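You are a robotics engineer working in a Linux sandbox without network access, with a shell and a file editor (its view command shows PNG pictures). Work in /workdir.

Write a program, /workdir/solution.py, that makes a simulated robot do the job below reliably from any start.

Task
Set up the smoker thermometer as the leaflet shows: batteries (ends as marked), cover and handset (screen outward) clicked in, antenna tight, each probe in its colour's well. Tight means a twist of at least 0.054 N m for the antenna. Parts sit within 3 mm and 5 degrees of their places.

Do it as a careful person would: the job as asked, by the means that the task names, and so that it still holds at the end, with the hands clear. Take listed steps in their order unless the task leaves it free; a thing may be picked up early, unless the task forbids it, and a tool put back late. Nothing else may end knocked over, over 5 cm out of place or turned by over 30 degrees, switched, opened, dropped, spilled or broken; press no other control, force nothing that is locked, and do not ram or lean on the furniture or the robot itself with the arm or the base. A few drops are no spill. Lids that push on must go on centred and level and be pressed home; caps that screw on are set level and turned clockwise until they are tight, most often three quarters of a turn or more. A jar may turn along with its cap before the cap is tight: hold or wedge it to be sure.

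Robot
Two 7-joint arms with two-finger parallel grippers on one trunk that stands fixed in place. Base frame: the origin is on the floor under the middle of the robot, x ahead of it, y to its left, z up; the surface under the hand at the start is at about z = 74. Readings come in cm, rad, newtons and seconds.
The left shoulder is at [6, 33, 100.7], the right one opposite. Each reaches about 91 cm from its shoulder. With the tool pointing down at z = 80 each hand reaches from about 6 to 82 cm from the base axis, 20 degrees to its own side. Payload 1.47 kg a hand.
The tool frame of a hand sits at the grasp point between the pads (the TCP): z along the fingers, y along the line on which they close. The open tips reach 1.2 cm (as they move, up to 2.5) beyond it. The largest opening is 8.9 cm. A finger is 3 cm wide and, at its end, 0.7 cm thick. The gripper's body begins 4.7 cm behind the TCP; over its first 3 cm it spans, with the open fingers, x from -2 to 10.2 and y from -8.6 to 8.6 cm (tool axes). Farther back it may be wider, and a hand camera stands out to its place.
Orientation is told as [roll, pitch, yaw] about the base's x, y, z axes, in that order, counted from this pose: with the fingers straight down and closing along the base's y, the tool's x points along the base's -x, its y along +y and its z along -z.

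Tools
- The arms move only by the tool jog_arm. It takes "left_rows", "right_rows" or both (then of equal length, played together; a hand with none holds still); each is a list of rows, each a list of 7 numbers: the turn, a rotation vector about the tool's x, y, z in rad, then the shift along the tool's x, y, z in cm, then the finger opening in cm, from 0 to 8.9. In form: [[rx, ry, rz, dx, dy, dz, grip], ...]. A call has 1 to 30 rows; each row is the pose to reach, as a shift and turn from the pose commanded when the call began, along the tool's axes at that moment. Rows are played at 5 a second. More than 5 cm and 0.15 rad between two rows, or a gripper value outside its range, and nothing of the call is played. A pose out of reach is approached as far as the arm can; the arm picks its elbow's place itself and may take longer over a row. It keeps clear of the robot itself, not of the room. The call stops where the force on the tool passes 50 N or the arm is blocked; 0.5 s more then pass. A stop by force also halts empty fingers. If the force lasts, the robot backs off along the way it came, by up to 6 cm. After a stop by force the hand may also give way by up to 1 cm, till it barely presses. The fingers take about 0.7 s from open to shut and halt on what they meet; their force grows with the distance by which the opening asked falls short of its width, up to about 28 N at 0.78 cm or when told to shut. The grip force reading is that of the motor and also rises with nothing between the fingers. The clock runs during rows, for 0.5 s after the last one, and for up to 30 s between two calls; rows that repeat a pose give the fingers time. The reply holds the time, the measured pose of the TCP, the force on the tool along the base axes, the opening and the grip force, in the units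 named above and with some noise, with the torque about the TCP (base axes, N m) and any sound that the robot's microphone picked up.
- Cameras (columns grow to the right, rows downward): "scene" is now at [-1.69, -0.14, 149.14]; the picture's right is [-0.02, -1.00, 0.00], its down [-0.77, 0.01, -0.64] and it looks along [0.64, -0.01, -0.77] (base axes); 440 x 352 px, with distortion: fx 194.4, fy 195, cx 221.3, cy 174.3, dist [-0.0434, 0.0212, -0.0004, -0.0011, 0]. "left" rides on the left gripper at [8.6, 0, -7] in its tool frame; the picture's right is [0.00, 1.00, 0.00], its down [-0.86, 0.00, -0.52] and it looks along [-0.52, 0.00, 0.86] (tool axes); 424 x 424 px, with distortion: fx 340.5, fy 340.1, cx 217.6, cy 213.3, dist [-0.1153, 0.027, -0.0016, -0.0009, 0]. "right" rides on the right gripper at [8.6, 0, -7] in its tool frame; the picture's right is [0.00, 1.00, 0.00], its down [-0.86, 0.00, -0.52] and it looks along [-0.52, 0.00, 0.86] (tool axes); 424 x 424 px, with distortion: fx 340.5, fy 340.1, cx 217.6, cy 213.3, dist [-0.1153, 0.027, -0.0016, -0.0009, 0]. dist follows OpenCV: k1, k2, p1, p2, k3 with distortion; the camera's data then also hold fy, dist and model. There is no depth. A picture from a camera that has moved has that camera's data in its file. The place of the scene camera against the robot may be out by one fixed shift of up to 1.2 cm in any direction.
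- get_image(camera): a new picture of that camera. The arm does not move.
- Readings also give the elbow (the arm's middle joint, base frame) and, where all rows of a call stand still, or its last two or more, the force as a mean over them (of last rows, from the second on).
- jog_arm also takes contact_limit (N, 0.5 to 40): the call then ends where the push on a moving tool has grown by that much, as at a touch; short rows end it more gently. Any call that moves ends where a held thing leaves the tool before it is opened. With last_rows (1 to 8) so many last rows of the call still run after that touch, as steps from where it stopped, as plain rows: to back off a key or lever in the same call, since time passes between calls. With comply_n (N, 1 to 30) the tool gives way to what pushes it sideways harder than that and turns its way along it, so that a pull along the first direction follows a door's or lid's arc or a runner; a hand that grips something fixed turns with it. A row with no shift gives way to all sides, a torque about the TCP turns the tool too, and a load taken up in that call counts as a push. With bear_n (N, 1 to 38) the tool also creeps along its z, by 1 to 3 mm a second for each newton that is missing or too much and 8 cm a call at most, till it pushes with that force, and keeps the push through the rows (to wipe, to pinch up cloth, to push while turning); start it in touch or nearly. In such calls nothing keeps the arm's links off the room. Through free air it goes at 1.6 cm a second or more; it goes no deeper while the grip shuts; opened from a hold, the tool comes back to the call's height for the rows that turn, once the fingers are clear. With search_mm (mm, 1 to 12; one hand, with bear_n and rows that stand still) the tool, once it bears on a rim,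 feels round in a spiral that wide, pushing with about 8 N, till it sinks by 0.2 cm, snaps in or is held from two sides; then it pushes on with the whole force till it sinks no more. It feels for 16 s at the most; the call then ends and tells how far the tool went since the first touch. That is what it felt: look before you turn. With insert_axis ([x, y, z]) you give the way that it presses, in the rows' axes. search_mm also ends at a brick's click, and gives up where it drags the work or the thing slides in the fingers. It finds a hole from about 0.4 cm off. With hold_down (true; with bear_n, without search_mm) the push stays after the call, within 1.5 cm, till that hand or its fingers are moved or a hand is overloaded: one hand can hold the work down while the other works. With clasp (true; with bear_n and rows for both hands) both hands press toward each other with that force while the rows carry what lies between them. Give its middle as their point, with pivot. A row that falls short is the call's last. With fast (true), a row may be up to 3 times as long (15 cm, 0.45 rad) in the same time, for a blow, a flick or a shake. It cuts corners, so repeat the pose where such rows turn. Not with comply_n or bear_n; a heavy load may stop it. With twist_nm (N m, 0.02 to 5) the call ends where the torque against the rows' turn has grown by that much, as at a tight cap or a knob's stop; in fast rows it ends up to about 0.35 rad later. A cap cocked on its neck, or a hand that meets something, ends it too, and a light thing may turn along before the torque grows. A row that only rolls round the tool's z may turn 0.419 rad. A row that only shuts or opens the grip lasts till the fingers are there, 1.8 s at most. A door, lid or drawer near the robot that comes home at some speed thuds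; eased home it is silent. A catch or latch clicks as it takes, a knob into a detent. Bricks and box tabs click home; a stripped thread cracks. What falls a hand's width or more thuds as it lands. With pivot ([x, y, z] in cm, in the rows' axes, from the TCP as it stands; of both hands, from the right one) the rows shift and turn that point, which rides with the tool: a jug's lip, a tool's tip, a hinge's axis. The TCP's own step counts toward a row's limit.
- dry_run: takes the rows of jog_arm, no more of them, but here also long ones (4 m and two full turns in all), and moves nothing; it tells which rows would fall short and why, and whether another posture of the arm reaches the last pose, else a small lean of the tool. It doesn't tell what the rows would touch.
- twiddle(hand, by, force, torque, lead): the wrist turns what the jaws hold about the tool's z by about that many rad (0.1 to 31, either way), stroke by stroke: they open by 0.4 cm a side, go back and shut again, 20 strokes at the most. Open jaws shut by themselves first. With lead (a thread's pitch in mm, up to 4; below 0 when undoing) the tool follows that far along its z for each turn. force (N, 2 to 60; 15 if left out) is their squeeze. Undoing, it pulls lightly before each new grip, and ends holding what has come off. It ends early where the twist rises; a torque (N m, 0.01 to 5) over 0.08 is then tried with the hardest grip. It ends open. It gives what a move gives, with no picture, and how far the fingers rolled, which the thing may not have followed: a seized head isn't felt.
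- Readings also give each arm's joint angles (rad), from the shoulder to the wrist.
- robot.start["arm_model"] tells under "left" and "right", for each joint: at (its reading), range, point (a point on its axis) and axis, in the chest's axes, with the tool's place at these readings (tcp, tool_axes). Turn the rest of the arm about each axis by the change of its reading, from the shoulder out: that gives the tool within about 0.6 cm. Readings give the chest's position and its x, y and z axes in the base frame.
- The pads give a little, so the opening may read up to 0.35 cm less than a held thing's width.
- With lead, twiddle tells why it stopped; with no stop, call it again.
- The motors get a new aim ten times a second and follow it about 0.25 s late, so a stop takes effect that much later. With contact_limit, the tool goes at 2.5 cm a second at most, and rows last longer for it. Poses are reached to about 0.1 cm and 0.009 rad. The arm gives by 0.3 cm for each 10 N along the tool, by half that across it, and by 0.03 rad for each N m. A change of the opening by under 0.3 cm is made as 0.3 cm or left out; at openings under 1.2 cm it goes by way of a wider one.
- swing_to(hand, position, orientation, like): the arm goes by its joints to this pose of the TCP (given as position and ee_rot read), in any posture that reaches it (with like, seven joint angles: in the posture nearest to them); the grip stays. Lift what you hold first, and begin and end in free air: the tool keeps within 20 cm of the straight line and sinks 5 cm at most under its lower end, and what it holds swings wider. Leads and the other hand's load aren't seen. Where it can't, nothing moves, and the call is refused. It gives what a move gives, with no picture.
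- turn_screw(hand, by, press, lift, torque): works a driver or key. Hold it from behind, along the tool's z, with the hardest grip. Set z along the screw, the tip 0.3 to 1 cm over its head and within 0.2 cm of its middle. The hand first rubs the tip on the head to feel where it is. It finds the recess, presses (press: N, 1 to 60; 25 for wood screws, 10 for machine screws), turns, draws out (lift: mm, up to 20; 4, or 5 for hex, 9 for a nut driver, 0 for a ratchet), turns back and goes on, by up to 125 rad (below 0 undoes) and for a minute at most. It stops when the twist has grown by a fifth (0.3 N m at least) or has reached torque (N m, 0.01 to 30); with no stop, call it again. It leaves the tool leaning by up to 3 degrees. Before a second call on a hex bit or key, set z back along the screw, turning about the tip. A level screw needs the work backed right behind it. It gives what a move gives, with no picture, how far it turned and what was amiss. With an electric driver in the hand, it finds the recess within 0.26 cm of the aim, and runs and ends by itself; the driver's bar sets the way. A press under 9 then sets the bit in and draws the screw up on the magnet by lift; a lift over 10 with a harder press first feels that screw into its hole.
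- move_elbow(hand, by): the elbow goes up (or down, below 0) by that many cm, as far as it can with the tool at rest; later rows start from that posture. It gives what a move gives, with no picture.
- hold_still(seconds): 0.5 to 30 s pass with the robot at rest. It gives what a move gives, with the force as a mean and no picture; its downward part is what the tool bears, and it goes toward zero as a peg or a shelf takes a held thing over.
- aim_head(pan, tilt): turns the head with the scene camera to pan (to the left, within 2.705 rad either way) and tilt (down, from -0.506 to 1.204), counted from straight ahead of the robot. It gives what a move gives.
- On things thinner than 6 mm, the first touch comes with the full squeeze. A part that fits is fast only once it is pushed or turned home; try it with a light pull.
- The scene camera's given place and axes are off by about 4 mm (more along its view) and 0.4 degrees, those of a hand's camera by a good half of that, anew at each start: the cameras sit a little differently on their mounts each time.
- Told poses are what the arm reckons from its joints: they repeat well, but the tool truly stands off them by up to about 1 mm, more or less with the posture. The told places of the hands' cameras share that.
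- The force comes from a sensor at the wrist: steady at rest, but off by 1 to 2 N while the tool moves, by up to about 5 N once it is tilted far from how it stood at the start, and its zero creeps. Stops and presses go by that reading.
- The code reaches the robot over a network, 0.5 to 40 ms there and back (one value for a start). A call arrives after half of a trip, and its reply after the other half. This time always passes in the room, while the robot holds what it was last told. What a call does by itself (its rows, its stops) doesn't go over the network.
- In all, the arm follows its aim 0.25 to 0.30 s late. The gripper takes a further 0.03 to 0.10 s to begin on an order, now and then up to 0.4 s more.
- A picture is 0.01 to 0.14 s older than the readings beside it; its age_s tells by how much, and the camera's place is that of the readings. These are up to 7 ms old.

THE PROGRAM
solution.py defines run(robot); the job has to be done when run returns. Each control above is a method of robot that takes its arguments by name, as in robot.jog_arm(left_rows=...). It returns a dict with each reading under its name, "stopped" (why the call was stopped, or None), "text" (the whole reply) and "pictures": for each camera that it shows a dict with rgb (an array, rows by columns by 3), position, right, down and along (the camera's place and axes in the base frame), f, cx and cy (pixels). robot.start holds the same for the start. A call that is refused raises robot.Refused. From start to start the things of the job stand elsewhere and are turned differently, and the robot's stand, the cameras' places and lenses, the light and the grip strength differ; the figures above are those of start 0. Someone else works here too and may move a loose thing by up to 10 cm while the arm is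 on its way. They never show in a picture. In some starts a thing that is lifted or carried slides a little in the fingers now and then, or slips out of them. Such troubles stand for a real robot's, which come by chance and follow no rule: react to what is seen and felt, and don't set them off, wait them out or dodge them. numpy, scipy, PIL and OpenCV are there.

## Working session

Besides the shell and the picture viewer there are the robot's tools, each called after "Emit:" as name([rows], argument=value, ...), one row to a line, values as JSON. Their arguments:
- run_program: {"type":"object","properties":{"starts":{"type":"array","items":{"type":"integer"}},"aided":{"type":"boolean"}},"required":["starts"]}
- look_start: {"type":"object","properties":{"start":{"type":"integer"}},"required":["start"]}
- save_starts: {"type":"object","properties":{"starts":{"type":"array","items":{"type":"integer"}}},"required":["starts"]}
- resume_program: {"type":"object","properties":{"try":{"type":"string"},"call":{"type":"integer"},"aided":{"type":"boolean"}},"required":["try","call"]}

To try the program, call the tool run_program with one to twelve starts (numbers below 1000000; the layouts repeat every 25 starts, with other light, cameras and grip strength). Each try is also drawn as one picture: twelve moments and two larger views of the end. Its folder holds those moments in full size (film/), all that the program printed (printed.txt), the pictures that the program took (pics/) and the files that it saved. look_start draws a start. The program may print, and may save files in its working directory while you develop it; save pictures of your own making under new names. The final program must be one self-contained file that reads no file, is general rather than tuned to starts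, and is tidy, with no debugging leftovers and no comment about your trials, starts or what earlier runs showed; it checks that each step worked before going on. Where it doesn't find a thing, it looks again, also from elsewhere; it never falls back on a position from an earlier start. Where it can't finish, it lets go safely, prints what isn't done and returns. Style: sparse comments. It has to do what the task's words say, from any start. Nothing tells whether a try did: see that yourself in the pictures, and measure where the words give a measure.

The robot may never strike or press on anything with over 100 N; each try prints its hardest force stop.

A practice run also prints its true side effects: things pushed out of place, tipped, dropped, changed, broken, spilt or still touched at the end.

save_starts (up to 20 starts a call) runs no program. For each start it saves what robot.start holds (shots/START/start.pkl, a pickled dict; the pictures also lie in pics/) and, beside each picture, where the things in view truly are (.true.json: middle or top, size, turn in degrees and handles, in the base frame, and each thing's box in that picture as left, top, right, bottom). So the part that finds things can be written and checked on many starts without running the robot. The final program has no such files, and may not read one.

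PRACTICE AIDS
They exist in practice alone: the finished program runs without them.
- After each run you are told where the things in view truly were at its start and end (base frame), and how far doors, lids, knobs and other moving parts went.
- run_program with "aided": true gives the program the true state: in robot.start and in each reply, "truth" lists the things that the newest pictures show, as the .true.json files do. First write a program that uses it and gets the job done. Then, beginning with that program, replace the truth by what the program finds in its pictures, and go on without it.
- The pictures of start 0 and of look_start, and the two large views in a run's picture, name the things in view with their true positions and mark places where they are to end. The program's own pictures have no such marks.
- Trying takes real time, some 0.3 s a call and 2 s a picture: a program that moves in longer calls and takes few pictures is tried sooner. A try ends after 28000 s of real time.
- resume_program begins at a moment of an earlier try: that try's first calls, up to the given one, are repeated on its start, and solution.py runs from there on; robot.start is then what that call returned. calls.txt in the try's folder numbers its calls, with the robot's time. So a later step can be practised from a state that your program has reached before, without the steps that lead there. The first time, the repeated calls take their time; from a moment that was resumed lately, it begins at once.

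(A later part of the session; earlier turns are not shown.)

```bash
cd /workdir && cat src/e_parts.py src/f_recognition.py
```

```text
# ---------------------------------------------------------------- parts

Grasp = namedtuple('Grasp', 'tool width opening cost')
NEUTRAL, ORANGE = (0.3, 0.33, 0.37), (0.63, 0.27, 0.1)
SPINS = [turn(a * DEG * Z) for a in range(0, 360, 10)]


def pinch(tip, direction, closing, width, spare, cost):
    """The grasp that has the middle of the fingertips at tip."""
    tool = frame(np.cross(closing, direction), direction, tip - tip_reach(width) * direction)
    return Grasp(tool, width, min(width + spare, OPEN), cost)


def end_grasps(width, heights, spare):
    """Grasps from the upper end of a rod; the fingers' lowest corner comes to one of the heights."""
    return [pinch((z + 1.5 * np.sin(tilt * DEG)) * Z, rot(tilt * DEG * Y) @ -Z, side * Y, width, spare,
                  tilt / 25 + rank / 2)
            for rank, z in enumerate(heights) for tilt in (0, 8, 16, 24, 32) for side in (1, -1)]


def cross_grasps(width, z0, z1, tilts, spares):
    """Grasps across the stretch of a rod from z0 to z1."""
    out, line = [], np.outer(np.arange(z0, z1, 0.05), Z)
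    for tilt, offset, side, spare in product(tilts, np.arange(-7, 8) * 0.4, (1, -1), spares):
        direction = rot(tilt * DEG * Y) @ -X
        tip = ((z0 + z1) / 2 + offset) * Z - (0.42 - 1.5 * abs(np.sin(tilt * DEG))) * X
        grasp = pinch(tip, direction, side * Y, width, spare, 0)
        Q = apply(inv(grasp.tool), line)
        pinched = line[(abs(Q[:, 0]) < 1.5) & (Q[:, 2] < tip_reach(width)), 2]
        if len(pinched) > 16:
            cost = abs(pinched.mean() - (z0 + z1) / 2) / 2 + 30 / len(pinched) + 0.5 * (spare < max(spares))
            out.append(grasp._replace(cost=cost))
    return out


def box_grasps(middle, half, costs, bite, tilts, spares):
    """Grasps of a box; costs holds the pairs of an approach direction and a closing axis."""
    out = []
    for (straight, closing), cost in costs.items():
        straight, closing = np.array(straight), np.array(closing)
        across = np.cross(straight, closing)
        depth, length, width = (half @ abs(a) for a in (straight, across, 2 * closing))
        room = int(max(length - 1.4, 0) / 0.8)
        for k, tilt, side, spare in product(range(-room, room + 1), tilts, (1, -1), spares):
            reach = min(bite - depth, depth - 0.3 - 1.5 * abs(np.sin(tilt * DEG)))
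            direction = rot(tilt * DEG * closing) @ straight
            tip = middle + reach * straight + 0.8 * k * across
            if length < 1.5:
                tip = tip + 0.5 * bite * np.tan(tilt * DEG) * np.cross(closing, straight)
            out.append(pinch(tip, direction, side * closing, width, spare,
                             cost + abs(k) / 2 + abs(tilt) / 25 + 0.5 * (spare < max(spares))))
    return out


class Part:
    """A loose part.

    core: the corners of the piece by whose tone it is found; shape: boxes round it; rests: the ways
    it may lie, the safest first; flip_axes: half turns that leave the core as it is; marks: points,
    with the way they face and their colour, that tell those flips apart; turns: turns about z that
    change nothing; seat: its place in the dock's frame; entry and rim: its height over the seat when
    it has gone in freely and when it has missed; play: how far it may be off and still go in."""
    turns, marks, round, large = [np.eye(4)], [], False, False

    def __init__(self, name, seat, lead):
        self.name, self.seat, self.lead = name, seat, np.array(lead, float)
        self.place = self.holder = self.held = None
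        self.guesses, self.views, self.failed, self.done = [], [], [], False
        self.middle = (self.core.min(0) + self.core.max(0)) / 2
        self.flips = [shift(self.middle) @ turn(np.pi * axis) @ shift(-self.middle) for axis in self.flip_axes]

    @property
    def pose(self):
        return self.holder.aim @ self.held if self.holder else self.place

    def levelled(self, T):
        """The same pose, for a round part with its y axis level."""
        if not self.round:
            return T
        y = np.cross(Z, T[:3, 2]) if abs(T[2, 2]) < 0.995 else Y
        return frame(np.cross(y, T[:3, 2]), T[:3, 2], T[:3, 3])


class Battery(Part):
    """Its z axis points to the white plus end."""
    tone, round, turns, flip_axes = 'green', True, SPINS, [0 * Y, Y]
    core = lathe((0.7, -2.5), (0.7, 1.0))
    shape = boxes((-0.7, 0.7, -0.7, 0.7, -2.5, 2.5))
    body = Body([Band(0.7, -2.5, 1.0, 'green'), Band(0.7, 1.0, 2.45, 'any')], boxes())
    marks = [(p, unit(p * [1, 1, 0]), NEUTRAL) for p in lathe((0.7, 1.4), (0.7, 1.7), (0.7, 2.0))]
    rests = [rot(90 * DEG * Y)]
    grasps = cross_grasps(1.4, -2.4, 2.4, (0, 8, -8, 18, -18, 30, -30, 45, -45), (1.5, 0.6))
    entry, rim, play = 0.55, 1.5, 0.14


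class Cover(Part):
    """Its x axis is the long one and its tab points along z."""
    tone, large, turns, flip_axes = 'dark', True, [np.eye(4), turn(np.pi * Z)], [0 * X, X]
    shape = boxes((-5, 5, -3, 3, -0.1, 0.1), (-1.7, 1.7, -0.7, 0.7, 0.1, 1.4),
                  (4.2, 4.55, -2.55, 2.55, -0.8, -0.1), (-4.55, -4.2, -2.55, 2.55, -0.8, -0.1))
    core = corners(shape)[0]
    body = Body([solid(P, 'any' if i == 1 else 'dark') for i, P in enumerate(corners(shape))], shape)
    rests = [np.eye(3), rot(25 * DEG * X), rot(-25 * DEG * X)]
    grasps = (box_grasps(0.75 * Z, shape[1, 4], {((0, 0, -1), (0, 1, 0)): 0, ((0, 0, -1), (1, 0, 0)): 1},
                         1.0, (0, 8, -8, 16, -16), (2.4, 1.2))
              + box_grasps(0 * Z, np.array([4, 3, 1.0]), {((0, 0, 1), (0, 1, 0)): 2}, 1.4, (0,), (2.4,)))
    entry, rim, play = 0.13, 0.72, 0.14


class Antenna(Part):
    """Its origin is at the threaded end."""
    tone, round, turns, flip_axes = 'dark', True, SPINS, [0 * Y, Y]
    core = lathe((0.63, 0), (0.63, 7.8))
    shape = boxes((-0.9, 0.9, -0.9, 0.9, 0, 2.3), (-0.63, 0.63, -0.63, 0.63, 2.3, 7.8))
    body = Body([solid(lathe((0.9, 0), (0.9, 2.2), (0.63, 2.7)), 'dark', None, 4),
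                 solid(lathe((0.63, 2.2), (0.63, 7.2), (0.4, 7.8)), 'dark', None, 4)], boxes())
    rests = [rot(93 * DEG * Y), np.eye(3)]
    grasps = end_grasps(1.27, (4.4, 3.2), 2.2) + cross_grasps(1.27, 2.8, 7.2, (-30, -45, -60), (1.5,))
    entry, rim, play = 0.5, 0.9, 0.18


class Probe(Part):
    """Its origin is at the needle's point."""
    round, turns, flip_axes = True, SPINS, [0 * Y, Y]
    core = lathe((0.45, 8.8), (0.75, 9.0), (0.75, 11.7), (0.5, 12.1))
    shape = boxes((-0.75, 0.75, -0.75, 0.75, 8.8, 12.1), (-0.2, 0.2, -0.2, 0.2, 0, 8.8))
    rests = [rot(86 * DEG * Y), np.eye(3)]
    grasps = end_grasps(1.5, (9.4,), 1.2) + cross_grasps(1.5, 9, 11.7, (0, -15, -30, -45), (1.5,))
    entry, rim, play = 0.0, 8.8, 0.3

    def __init__(self, colour):
        super().__init__(f'{colour} probe', shift(WELLS[colour] - 8.8 * Z), (4.5, -22.5, 10.8))
        self.tone = colour
        self.guesses = [shift([4.5, -16.5 - 4 * k, 0.4]) for k in range(4)]
        needle = solid(lathe((0.02, 0), (0.2, 0.8), (0.2, 8.8)), 'any', lambda P: P[:, 2] > 8, 4)
        self.body = Body([solid(self.core, colour, None, 4), needle], boxes((-0.55, 0.55, -0.55, 0.55, 9, 11.7)))


class Handset(Part):
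    """Its screen faces -x and lies toward +z, above the buttons."""
    tone, large, flip_axes = 'orange', True, [0 * X, X, Y, Z]
    shape = boxes((-0.9, 0.9, -2.8, 2.8, -3.9, 3.9))
    core = chamfered(shape, 0.2)
    body = Body([solid(core, 'orange')], boxes())
    marks = [(np.array([x, y, z]), np.sign(x) * X, NEUTRAL if x < 0 < z else ORANGE)
             for x in (-0.9, 0.9) for y in (-0.8, 0.8) for z in (-2.2, -1.9, 1.9, 2.2)]
    rests = [rot(90 * DEG * Y), np.eye(3), rot(90 * DEG * X)]
    grasps = box_grasps(0 * Z, shape[0, 4], {
        (tuple(s * d), tuple(c)): cost for s in (1, -1) for d, c, cost in (
            (X, Y, 0), (Z, Y, 0), (X, Z, 1.5), (Z, X, 1), (Y, X, 1))}, 1.7, (0, 12, -12, 24, -24), (2.2, 1.0))
    entry, rim, play = 0.15, 1.5, 0.13


# ---------------------------------------------------------------- recognising things

def spot_dock(view):
    """The dock's pose, from the coloured wells, or None."""
    height = TABLE_Z + BOARD_THICKNESS + TOWER_TOP
    seen = {tone: [view.at_height(b[1], height)[0] for b in blobs(view.mask(tone), 20)[:12]] for tone in WELLS}
    best, most = None, 0.5
    for first, second in (('green', 'blue'), ('red', 'green')):
        for a, b, yaw in product(seen[first], seen[second], (0, -0.12, 0.12)):
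            if abs(np.linalg.norm(a - b) - np.linalg.norm(WELLS[first] - WELLS[second])) < 0.7:
                T = frame(rot(yaw * Z) @ np.cross(a - b, Z), Z, a) @ shift(-WELLS[first])
                T, counts = fit([view], dock_body(False), T, (2, 2, 0.002, 0.002, 0.002, 0.2), boxes(),
                                (14, 10, 6, 3, 2))
                if agreement(counts, 80) > most:
                    best, most = T, agreement(counts, 80)
    return best


def calibrate(arm, views, dock):
    """Fits the dock and the camera's seat on the hand to several pictures at once."""
    targets = [(v, dock_body(), moved(v.tool, fingers(v.width))) for v in views]

    def place(x):
        camera = arm.camera @ pose(rot(x[9:]), x[6:9])
        return [inv(v.tool @ camera) @ nudged(dock, x, dock) for v in views]

    spread = (1, 1, 0.002, 0.002, 0.002, 0.05, 0.4, 0.4, 0.6, 0.006, 0.006, 0.006)
    x, counts = align(targets, place, spread, (14, 10, 6, 3, 2, 2))
    if agreement(counts) < 0.6:
        raise Trouble('the dock looks different from different sides')
    arm.camera = arm.camera @ pose(rot(x[9:]), x[6:9])
    return nudged(dock, x, dock)


def balance(arm, views, dock):
    """Sets the camera's gains so that the dock's deck is a fixed grey."""
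    P = apply(dock, list(product(np.linspace(-1, 2, 4), np.r_[-11:2, 8:12], [DECK])))
    blocks = moved(dock, DOCK_TOP)
    arm.gains = arm.gains * 70 / np.median(np.vstack([v.colours(P)[v.sees(P, blocks)] for v in views]), 0)


def plus_side(views, dock, slot):
    """Which way along y the mark in a slot has its plus end: the end that is not green."""
    blocks, votes = moved(dock, np.vstack([DOCK_BASE, DOCK_TOP])), 0.0
    P = apply(dock, [(slot, y, BAY_FLOOR + 0.02) for y in (3.3, 5.75)])
    for view in views:
        votes += (view.sees(P, blocks) * (2 * view.shows(view.mask('green'), P) - 1)) @ [1, -1]
    return 1 if votes > 0 else -1


def spot_leaflet(views, board):
    """The pose of the leaflet that stands behind the board, or None."""
    def rim(by):
        foot = [(x, -14.1 + by, 0) for x in np.linspace(-20, 20, 21)]
        return apply(LEAFLET_FACE, foot + [(s * (21 - by), y, 0) for s in (1, -1) for y in range(-13, -6)])

    tries = np.array([board @ pose(rot(yaw * DEG * Z), (x, y, -BOARD_THICKNESS)) for x, y, yaw in product(
        np.arange(22.5, 38, 0.7), np.arange(-16, 17, 1.0), range(-14, 15, 2))])
    blocks, scores = moved(board, np.vstack([FLOORS[:1], DOCK_TOP, FIXTURES])), np.zeros(len(tries))
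    for view in views:
        usable = ~view.paint(blocks)
        paper = view.mask('paper') & usable
        inside, outside = (rim(by) @ tries[:, :3, :3].transpose(0, 2, 1) + tries[:, None, :3, 3] for by in (0.6, -0.8))
        both = view.within(view.project(inside)) & view.within(view.project(outside))
        scores += (both * view.shows(paper, inside) * view.shows(usable & ~paper, outside)).sum(1)
    tent = [(x, y, z) for y in (-21, 21) for x, z in ((-9.65, 0), (9.65, 0), (0, 26.5))]
    T, counts = fit(views, Body([solid(tent, 'paper')], boxes()), tries[scores.argmax()],
                    (1, 1, 0.002, 0.002, 0.002, 0.05), blocks)
    return T if counts[:, 1].sum() > 25 else None


def overlap(part, T, sightings):
    """How well the core's outline covers the patches that were seen."""
    shared = whole = 0
    for view, blob, usable in sightings:
        covered = view.hull(apply(T, part.core)) & usable
        shared += np.count_nonzero(covered & blob)
        whole += np.count_nonzero(covered | blob)
    return shared / max(whole, 1)


def mismatch(part, T, views, blocks):
    """How far the colours at a part's marks are from what they should be."""
    misses = []
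    for view in views:
        points, normals, colours = map(np.array, zip(*part.marks))
        P = apply(T, points)
        facing = (normals @ T[:3, :3].T * unit(view.pose[:3, 3] - P)).sum(1) > 0.3
        rgb = view.colours(P)
        dimness = 1 - rgb.max(1) / (1.2 * view.colours(apply(T, [part.middle])).max() + 1)
        miss = abs(rgb / (rgb.sum(1, keepdims=True) + 1) - colours).sum(1) + 0.3 * np.maximum(dimness, 0)
        misses += list(np.minimum(miss, 0.4)[facing & view.sees(P, blocks)])
    return np.mean(misses) if misses else 0.15


def likeness(part, T, counts, views, blocks):
    """From 0 to 1: how well both the edges and the tone bear out a fitted pose."""
    P = apply(T, part.middle + np.vstack([k * (part.core - part.middle) for k in (0.3, 0.55, 0.8)]))
    tones = np.concatenate([v.shows(filled(v.mask(part.tone)), P)[v.sees(P, blocks)] for v in views])
    return agreement(counts) * min(1, 1.2 * tones.sum() / max(len(tones), 5))


def rough_poses(part, views, usable, spot):
    """Poses that roughly explain the patches of the part's tone near a spot."""
    size, options = np.ptp(part.core, axis=0).max(), []
    for view, mask in zip(views, usable):
        eye = view.pose[:3, 3]
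        found = [(view, blob, mask, view.rays(middle)[0])
                 for blob, middle, _ in blobs(view.mask(part.tone) & mask, 40)[:12]]
        options.append([f for f in found if np.linalg.norm(np.cross(f[3], spot - eye)) < 4 + size / 2])
    pairs = []
    for seen in product(*options):
        point, miss = crossing([f[0].pose[:3, 3] for f in seen], [f[3] for f in seen])
        if miss < 0.4 + size / 6 and point[2] > TABLE_Z - 1.5:
            pairs.append((np.linalg.norm(point - spot), point, [f[:3] for f in seen]))
    poses = []
    for (_, point, sightings), rest in product(sorted(pairs, key=lambda p: p[0])[:2], part.rests):
        under = -((corners(part.shape) - part.middle) @ rest[2]).min()
        points = [point] + [np.mean([view.at_height(view.project(point), floor + under)[0] for view in views], 0)
                            for floor in (TABLE_Z, TABLE_Z + BOARD_THICKNESS)]
        yaws = [0] if part.round and rest[2, 2] > 0.99 else range(0, 180, 12)
        tries = [pose(rot(yaw * DEG * Z) @ rest, p) @ shift(-part.middle) for yaw in yaws for p in points]
        poses.append(max(((overlap(part, T, sightings), T) for T in tries), key=lambda p: p[0]))
    return [T for score, T in sorted(poses, key=lambda p: -p[0])[:4] if score > 0.3]


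def refine(part, T, views, blocks, reaches=(14, 9, 5, 3, 2), spread=(1, 1, 1, 0.25, 0.25, 0.25)):
    """The fitted pose of a loose part and its likeness."""
    pivot = shift(apply(T, part.middle))
    if part.round and T[2, 2] > 0.995:
        spread = (*spread[:3], 0.003, 0.003, 0.003)
    T, counts = fit(views, part.body, T, spread, blocks, reaches, pivot)
    return part.levelled(T), likeness(part, T, counts, views, blocks)


def best_flip(part, T, views, blocks, floors):
    """The likeliest of the poses that share the core's outline, and its likeness."""
    results = []
    for k, flip in enumerate(part.flips):
        F, score = refine(part, T @ flip, views, blocks, (6, 3, 2), (0.4, 0.4, 0.4, 0.1, 0.1, 0.1))
        afloat = np.clip(abs(gap(moved(F, part.shape), np.vstack([blocks, floors]))) - 0.15, 0, 1)
        doubt = 4 * mismatch(part, F, views, blocks) if part.marks else 0.5 * afloat
        results.append((score - doubt + 0.06 * F[2, 2] - 0.01 * k, F, score))
    return max(results, key=lambda r: r[0])[1:]


def recognise(part, views, spot, guesses, blocks, floors, lookalikes):
    """The pose of the part near the spot, or None."""
    fits = [refine(part, T, views, blocks, (6, 4, 2), (0.4, 0.4, 0.2, 0.1, 0.1, 0.1)) for T in guesses]
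    fits = [(F, score) for (F, score), T in zip(fits, guesses) if score > 0.7 and distance(F, T) < 1]
    if fits and not part.marks:
        return max(fits, key=lambda f: f[1])[0]
    if not fits:
        usable = [~view.paint(lookalikes) for view in views]
        fits = [refine(part, T, views, blocks) for T in rough_poses(part, views, usable, spot)]
    if not fits:
        return None
    T, score = best_flip(part, max(fits, key=lambda f: f[1])[0], views, blocks, floors)
    return T if score > 0.52 and apply(T, corners(part.shape))[..., 2].min() > TABLE_Z - 0.7 else None


def held_pose(part, view, blocks):
    """A held part's pose in the tool's frame. Flat pads let it move only in their own plane."""
    pads = view.tool @ shift(1.5 * Z)
    start, best = view.tool @ part.held, (0, None)
    for dx, dz, tilt in [(0, 0, 0)] + list(product((0, -0.9, 0.9), (0, 0.9), (0, -0.25, 0.25, -0.55, 0.55)))[1:]:
        T, counts = fit([view], part.body, nudged(start, np.array([dx, 0, dz, 0, tilt, 0]), pads),
                        (0.3, 0.05, 0.25, 0.006, 0.08, 0.01), blocks, (14, 9, 5, 3, 2, 2), pads)
        score = likeness(part, T, counts, [view], blocks) - 0.05 * (abs(dx) + abs(dz) + 2 * abs(tilt))
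        best = max(best, (score, T), key=lambda b: b[0])
        if score > 0.7:
            break
    if best[0] < 0.4:
        raise Trouble(f'the {part.name} lies oddly in the hand')
    return inv(view.tool) @ best[1]
```

```bash
cd /workdir && cat src/g_world.py src/h_planning.py
```

```text
# ---------------------------------------------------------------- the room

class World:
    """The robot, what it knows of the room, and how it looks for things."""

    def __init__(self, robot):
        self.robot, self.last = robot, robot.start
        self.arms = [Arm(self, 'left'), Arm(self, 'right')]
        self.dock = self.board = None
        self.leaflet = boxes()
        self.parts, self.views = [], []
        self.clicks, self.bay_open, self.sharing = 0, True, False

    def call(self, name, **arguments):
        self.last = getattr(self.robot, name)(**arguments)
        heard = ' '.join(line for line in self.last['text'].splitlines() if line.startswith('heard'))
        self.clicks += 'snap' in heard or 'click' in heard
        return self.last

    def other(self, arm):
        return self.arms[arm is self.arms[0]]

    @property
    def floors(self):
        return moved(self.board, FLOORS)

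    def loose(self, *without):
        known = [p for p in self.parts if p.place is not None and not p.holder and p not in without]
        return np.vstack([boxes()] + [moved(p.place, p.shape) for p in known])

    def fixed(self):
        return np.vstack([moved(self.dock, np.vstack([DOCK_BASE, DOCK_TOP])), moved(self.board, FIXTURES),
                          self.leaflet])

    def solids(self, *without):
        return np.vstack([self.fixed(), self.loose(*without)])

    def obstacles(self, arm):
        if self.dock is None:
            return boxes((0, 150, -100, 100, 0, TABLE_Z + 16), (72, 150, -100, 100, 0, TABLE_Z + 28))
        other = self.other(arm)
        unseen = [moved(self.board @ shift(p.lead), boxes((-3, 3, -8, 8, -12, 2.5)))
                  for p in self.parts if p.pose is None]
        return np.vstack([self.solids(), self.floors, other.solids(other.aim), *unseen])

    def make_room(self, arm):
        other = self.other(arm)
        if not self.sharing and distance(other.aim, other.home) > 1:
            self.sharing = True
            try:
                other.travel(other.home)
            finally:
                self.sharing = False

    def viewpoints(self, arm, point, way, marks, unlike):
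        """Tool poses from which the point is seen from about that far, each with a cost."""
        blocks = boxes() if self.dock is None else self.solids()
        for yaw, pitch, farther in product(range(0, 360, 30), (-15, 0, 15, 30), (0, 6)):
            R = pointing_down(yaw * DEG, pitch * DEG)
            sight = R @ arm.camera[:3, :3] @ unit(np.array([0, -0.08, 1]))
            eye = point - (way + farther) * sight
            T = pose(R, eye - R @ arm.camera[:3, 3])
            if T[2, 3] > TABLE_Z + 16.5 and arm.chain.slack(T) > 1.5:
                alike = sum(max(0, np.arccos(0.75) - np.arccos(min(1, sight @ unit(point - v.pose[:3, 3]))))
                            for v in unlike)
                covered = hidden(marks, eye, blocks).mean() if len(marks) else 0
                effort = distance(T, arm.aim) / 40 + angle_between(T, arm.aim) / 5
                yield 8 * alike + 6 * covered + farther / 8 + np.arccos(-sight[2]) + effort, arm, T

    def look(self, point, way, marks=(), unlike=(), arms=None):
        """A picture of the point that shows the marks, from another side than the views in unlike."""
        point = np.asarray(point, float)
        arms = arms or [arm for arm in self.arms if not arm.part]
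        options = [o for arm in arms for o in self.viewpoints(arm, point, way, marks, unlike)]
        tries = 0
        for _, arm, T in sorted(options, key=lambda o: o[0]):
            self.make_room(arm)
            if gap(moved(T, gripper(OPEN)), self.obstacles(arm)) > 2.5 and arm.chain.posture(T) is not None:
                try:
                    arm.travel(T)
                except Trouble:
                    tries += 1
                    if tries < 6:
                        continue
                    break
                arm.set_grip(OPEN)
                self.views.append(arm.picture())
                return self.views[-1]
        raise Trouble('found no place to look from')

    def views_of(self, point, way, marks, count, unlike=()):
        """Pictures of the marks from different sides, out of the recent ones where they will do."""
        chosen, blocks = [], self.solids()
        for view in sorted(self.views, key=lambda v: np.linalg.norm(v.pose[:3, 3] - point)):
            sight = unit(point - view.pose[:3, 3])
            if (len(chosen) < count and np.linalg.norm(point - view.pose[:3, 3]) < way + 9
                    and view.sees(marks, blocks).mean() > 0.9
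                    and all(sight @ unit(point - v.pose[:3, 3]) < 0.85 for v in [*chosen, *unlike])):
                chosen.append(view)
        while len(chosen) < count:
            chosen.append(self.look(point, way, marks, [*chosen, *unlike]))
        return chosen

    def find_dock(self):
        spots = [(61, 0), (58, 18), (58, -18), (45, 0), (50, 35), (50, -35)]
        if self.dock is not None:
            spots.insert(0, self.dock[:2, 3])
        earlier = []
        for x, y in spots * 2:
            earlier.append(self.look((x, y, TABLE_Z + 2), 47, unlike=earlier[-len(spots):-len(spots) + 1]))
            dock = spot_dock(earlier[-1])
            if dock is not None:
                self.set_dock(dock)
                return
        raise Trouble('the dock is nowhere to be seen')

    def set_dock(self, dock):
        for part in self.parts:
            if part.done:
                part.place = dock @ inv(self.dock) @ part.place
        self.dock = dock

    def refit_dock(self, view, *hiding):
        blocks = np.vstack([self.loose(), *hiding])
        dock, counts = fit([view], dock_body(self.bay_open), self.dock, (0.5, 0.5, 0.002, 0.001, 0.001, 0.03),
                           blocks, (14, 8, 4, 2, 2))
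        if counts[0, 0] > 40 and agreement(counts) < 0.5:
            raise DockMoved('the dock is not where it was')
        self.set_dock(dock)

    def survey(self):
        """Finds the dock and the leaflet and tunes both cameras."""
        self.board = shift([0, 0, TABLE_Z + BOARD_THICKNESS])
        self.find_dock()
        self.board = self.dock
        self.leaflet = moved(self.board @ shift([24, 0, -BOARD_THICKNESS]), grown(LEAFLET, [0, 0, 0]))
        for arm in sorted(self.arms, key=lambda a: a is not self.views[-1].arm):
            views = [v for v in self.views[-1:] if v.arm is arm]
            middle = apply(self.dock, (0, 0, 3))
            marks = apply(self.dock, [(x, 4.5, 1.3) for x in SLOTS] + [well + 0.1 * Z for well in WELLS.values()])
            for _ in range(3):
                views.append(self.look(middle, 28, marks, views[-2:], [arm]))
            self.set_dock(calibrate(arm, views, self.dock))
            balance(arm, views, self.dock)
            self.board = self.dock
        wide = self.look(apply(self.board, (12, 0, 0)), 47, apply(self.board, [(15, y, 0) for y in (-15, 0, 15)]))
        leaflet = spot_leaflet([wide], self.board)
        if leaflet is None:
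            leaflet = spot_leaflet(self.views, self.board)
        if leaflet is not None:
            self.leaflet = moved(leaflet, LEAFLET)

    def lookalikes(self, part, dock_too):
        """Boxes round the known things that may be taken for the part."""
        others = [p for p in self.parts if p.tone != part.tone and not isinstance(p, Handset)]
        on_dock = np.vstack([DOCK_BASE, DOCK_TOP]) if dock_too else TOWER_MARKS
        return np.vstack([self.loose(part, *others), self.leaflet, moved(self.dock, on_dock)])

    def inspect(self, part, spot, guesses=()):
        """Looks closely at a spot; tells whether the part is there."""
        marks = spot + ring(np.ptp(part.core, axis=0)[:2].max() / 2 + 1.2, 1.2 * Z, 8)
        views = self.views_of(spot, 27, marks, 2)
        on_dock = gap(moved(shift(spot), boxes((0, 0, 0, 0, -9, 0))), moved(self.dock, DOCK_BASE)) < 0
        part.place = recognise(part, views, spot, guesses, self.solids(part), self.floors,
                               self.lookalikes(part, part.tone == 'dark' and not on_dock))
        part.views = views
        return part.place is not None

    def leads(self, part, view, thorough):
        """The spots where a picture shows patches that may be the part."""
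        sizes = np.sort(np.ptp(part.core, axis=0))
        mask = view.mask(part.tone) & ~view.paint(self.lookalikes(part, not thorough))
        spots = []
        for _, middle, area in blobs(mask, 20):
            spot = view.at_height(middle, self.board[2, 3] + 0.8)[0]
            area = area * (np.linalg.norm(spot - view.pose[:3, 3]) / view.focal[0]) ** 2 / (sizes[1] * sizes[2])
            if (0.1 if thorough else 0.25) < area < 2.6 and 24 < spot[0] < 92 and abs(spot[1]) < 66:
                spots.append(spot)
        return sorted(spots, key=lambda s: np.linalg.norm(s - apply(self.board, part.lead)))[:5]

    def find(self, part):
        """Looks for a part where it should be, and then all over the table."""
        guesses = [self.board @ T for T in part.guesses] if part.place is None else [part.place]
        part.place, part.guesses = None, []
        if guesses and self.inspect(part, np.mean([apply(T, part.middle) for T in guesses], 0), guesses):
            return
        areas = sorted(AREAS, key=lambda area: np.linalg.norm(area - part.lead[:2]))
        earlier = {}
        for thorough in (False, True):
            tried = []
            for area in [tuple(part.lead[:2])] + areas:
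                point = apply(self.board, (*area, 0))
                marks = point + ring(6, 3.5 * Z, 8)
                view = self.views_of(point, 40, marks, 1, earlier.get(area, []))[0]
                earlier[area] = [view]
                for spot in self.leads(part, view, thorough):
                    if all(np.linalg.norm(spot - s) > 2.5 for s in tried):
                        tried.append(spot)
                        if self.inspect(part, spot):
                            return
        raise Lost(f'the {part.name} is nowhere to be seen')


# ---------------------------------------------------------------- planning

Choice = namedtuple('Choice', 'cost arm grasp tool', defaults=(None, None, None))
NO_CHOICE = Choice(np.inf)
HANDOVER_COST, DETOUR_COST = 5, 14


def cheapest(choices):
    return min(choices, key=lambda c: c.cost, default=NO_CHOICE)


def raised(T, height):
    return shift(height * Z) @ T


class Planner(World):
    """Chooses arms, grasps and tool poses."""

    def best_tool(self, arm, grasp, tools, rise, around, bound=np.inf):
        """The cheapest of the tool poses at which the fingers can open and shut, and from which they can rise."""
        ranked = []
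        for T in tools[tools[:, 2, 2] < -0.45]:
            slack = min(arm.chain.slack(T), arm.chain.slack(raised(T, rise)))
            if slack > 0.9:
                effort = angle_between(T, arm.aim) / 6 + distance(T, arm.aim) / 100
                ranked.append((lean(T) / 0.35 + 0.6 * max(0, 3.5 - slack) + effort, T))
        best, hand = Choice(bound), gripper(grasp.opening, grasp.width)
        for cost, T in sorted(ranked, key=lambda r: r[0]):
            if cost > best.cost:
                break
            if gap(moved(T, hand), self.floors, 0.5) < 0.05:
                continue
            room = min(gap(moved(raised(T, h), hand), around, 2.5) for h in (0, rise / 2, rise))
            cost += 0.5 / (max(room, 0) + 0.15) + 30 * max(-room, 0)
            if room > -0.12 and cost < best.cost and self.can_take(arm, T):
                best = Choice(cost, arm, grasp, T)
        return best if best.arm else NO_CHOICE

    @staticmethod
    def can_take(arm, T):
        q = arm.chain.posture(T)
        return q is not None and abs(q[6]) < arm.chain.high[6] - 0.15

    def plan_seat(self, arm, part, grasp, bound=np.inf):
        """The tool pose at which a part, held with this grasp, has gone into its place."""
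        tools = raised(self.dock @ part.seat, part.entry) @ np.array(part.turns) @ grasp.tool
        grasp = grasp._replace(opening=grasp.width + 0.5)
        return self.best_tool(arm, grasp, tools, max(part.rim - part.entry + 1.5, 4), self.solids(part), bound)

    def takers(self, arm, part):
        """The grasps with which an arm can seat a part, the cheapest first."""
        seats = [(grasp, self.plan_seat(arm, part, grasp)) for grasp in part.grasps if grasp.opening > grasp.width + 1.5]
        return sorted((Choice(grasp.cost + seat.cost, arm, grasp) for grasp, seat in seats if seat.arm),
                      key=lambda c: c.cost)

    @staticmethod
    def fit_together(giving, taking):
        """Whether two hands can hold a part at once, and either can open."""
        between = inv(giving.tool) @ taking.tool
        return gap(gripper(round(min(giving.width + 1.4, OPEN), 1), giving.width),
                   moved(between, gripper(taking.opening, taking.width))) > 0.3

    def clear_height(self, part):
        """How far a part has to be lifted to come free."""
        around = self.solids(part)
        for height in np.arange(3, 14, 0.5):
            if gap(moved(raised(part.place, height), part.shape), around) > 1.4:
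                return height
        return 3

    def plan_pick(self, part, arms=None):
        """The best way to pick a part up, with an eye to how it gets to its place."""
        around, rise = self.solids(part), self.clear_height(part)
        best, takers = NO_CHOICE, {}
        for grasp in sorted(part.grasps, key=lambda g: g.cost):
            tools = part.place @ np.array(part.turns) @ grasp.tool
            for arm in arms or self.arms:
                pick = self.best_tool(arm, grasp, tools, rise, around, best.cost - grasp.cost - 0.2)
                if not pick.arm:
                    continue
                cost = grasp.cost + pick.cost + sum(2 for T in part.failed if np.allclose(T, pick.tool, atol=0.3))
                onward = min(self.plan_seat(arm, part, grasp, best.cost - cost).cost, DETOUR_COST)
                if part.large and onward > HANDOVER_COST and cost + HANDOVER_COST < best.cost:
                    other = self.other(arm)
                    if other not in takers:
                        takers[other] = self.takers(other, part)
                    taker = next((c for c in takers[other] if self.fit_together(grasp, c.grasp)), NO_CHOICE)
                    onward = min(onward, HANDOVER_COST + taker.cost / 2)
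                best = cheapest([best, pick._replace(cost=cost + onward)])
        return best

    def plan_handover(self, giver, grasp):
        """The other arm's grasp and the giver's pose for passing a part over, or None."""
        taker = self.other(giver)
        toward = unit(taker.chain.shoulder - giver.chain.shoulder)
        for choice in self.takers(taker, giver.part):
            if not self.fit_together(grasp, choice.grasp):
                continue
            a, b = grasp.tool[:3, 2], choice.grasp.tool[:3, 2]
            axes = frame(a - b, a + b + 1e-3 * grasp.tool[:3, 0], giver.part.middle)
            for tilt, x, z in product((0, 20, -20, 45, -45, 90, -90), (41, 36), (14, 20)):
                T = frame(toward, rot(tilt * DEG * Y) @ -Z, (x, 0, TABLE_Z + z)) @ inv(axes)
                ends = ((giver, T @ grasp.tool), (taker, T @ choice.grasp.tool))
                if all(gap(moved(tool, gripper(OPEN)), np.vstack([self.solids(), self.floors])) > 3
                       and self.can_take(arm, tool) and self.can_take(arm, tool @ shift(-7 * Z)) for arm, tool in ends):
                    return choice.grasp, T @ grasp.tool
        return None

    def plan_rest(self, arm, grasp):
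        """The tool pose for laying the held part down in the open."""
        part, choices = arm.part, []
        around, grasp = self.solids(), grasp._replace(opening=min(grasp.width + 1.2, OPEN))
        flips = part.flips if part.marks else part.flips[:1]
        for rank, (rest, flip) in enumerate(product(part.rests, flips)):
            for (x, y), yaw in product(RESTING_PLACES, range(0, 360, 45)):
                T = pose(rot(yaw * DEG * Z) @ rest) @ flip
                T = shift(apply(self.board, (x, y, -BOARD_THICKNESS)) - apply(T, part.middle) * [1, 1, 0]
                          - apply(T, corners(part.shape))[..., 2].min() * Z) @ T
                cost = abs(y) / 16 + rank + angle_between(T, self.dock @ part.seat) / 3
                if cost < cheapest(choices).cost and gap(moved(T, part.shape), around) > 3.5:
                    choice = self.best_tool(arm, grasp, T @ np.array(part.turns) @ grasp.tool, 4, around,
                                            cheapest(choices).cost - cost)
                    choices.append(choice._replace(cost=choice.cost + cost))
        return cheapest(choices)

    def plan_poke(self, part, point):
        """The tool pose that has the shut fingertips on the point."""
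        tools = []
        for yaw, pitch in product(range(0, 360, 90), (0, 10, -10, 20, -20)):
            R = pointing_down(heading(self.dock) + yaw * DEG, pitch * DEG)
            tools.append(pose(R, point - R @ [-1.4 * np.sign(pitch) * np.sign(R[2, 0] * pitch), 0, tip_reach(0)]))
        shut = Grasp(None, 0.0, 0.0, 0)
        return cheapest(self.best_tool(arm, shut, np.array(tools), 3, self.solids(part)) for arm in self.arms)
```

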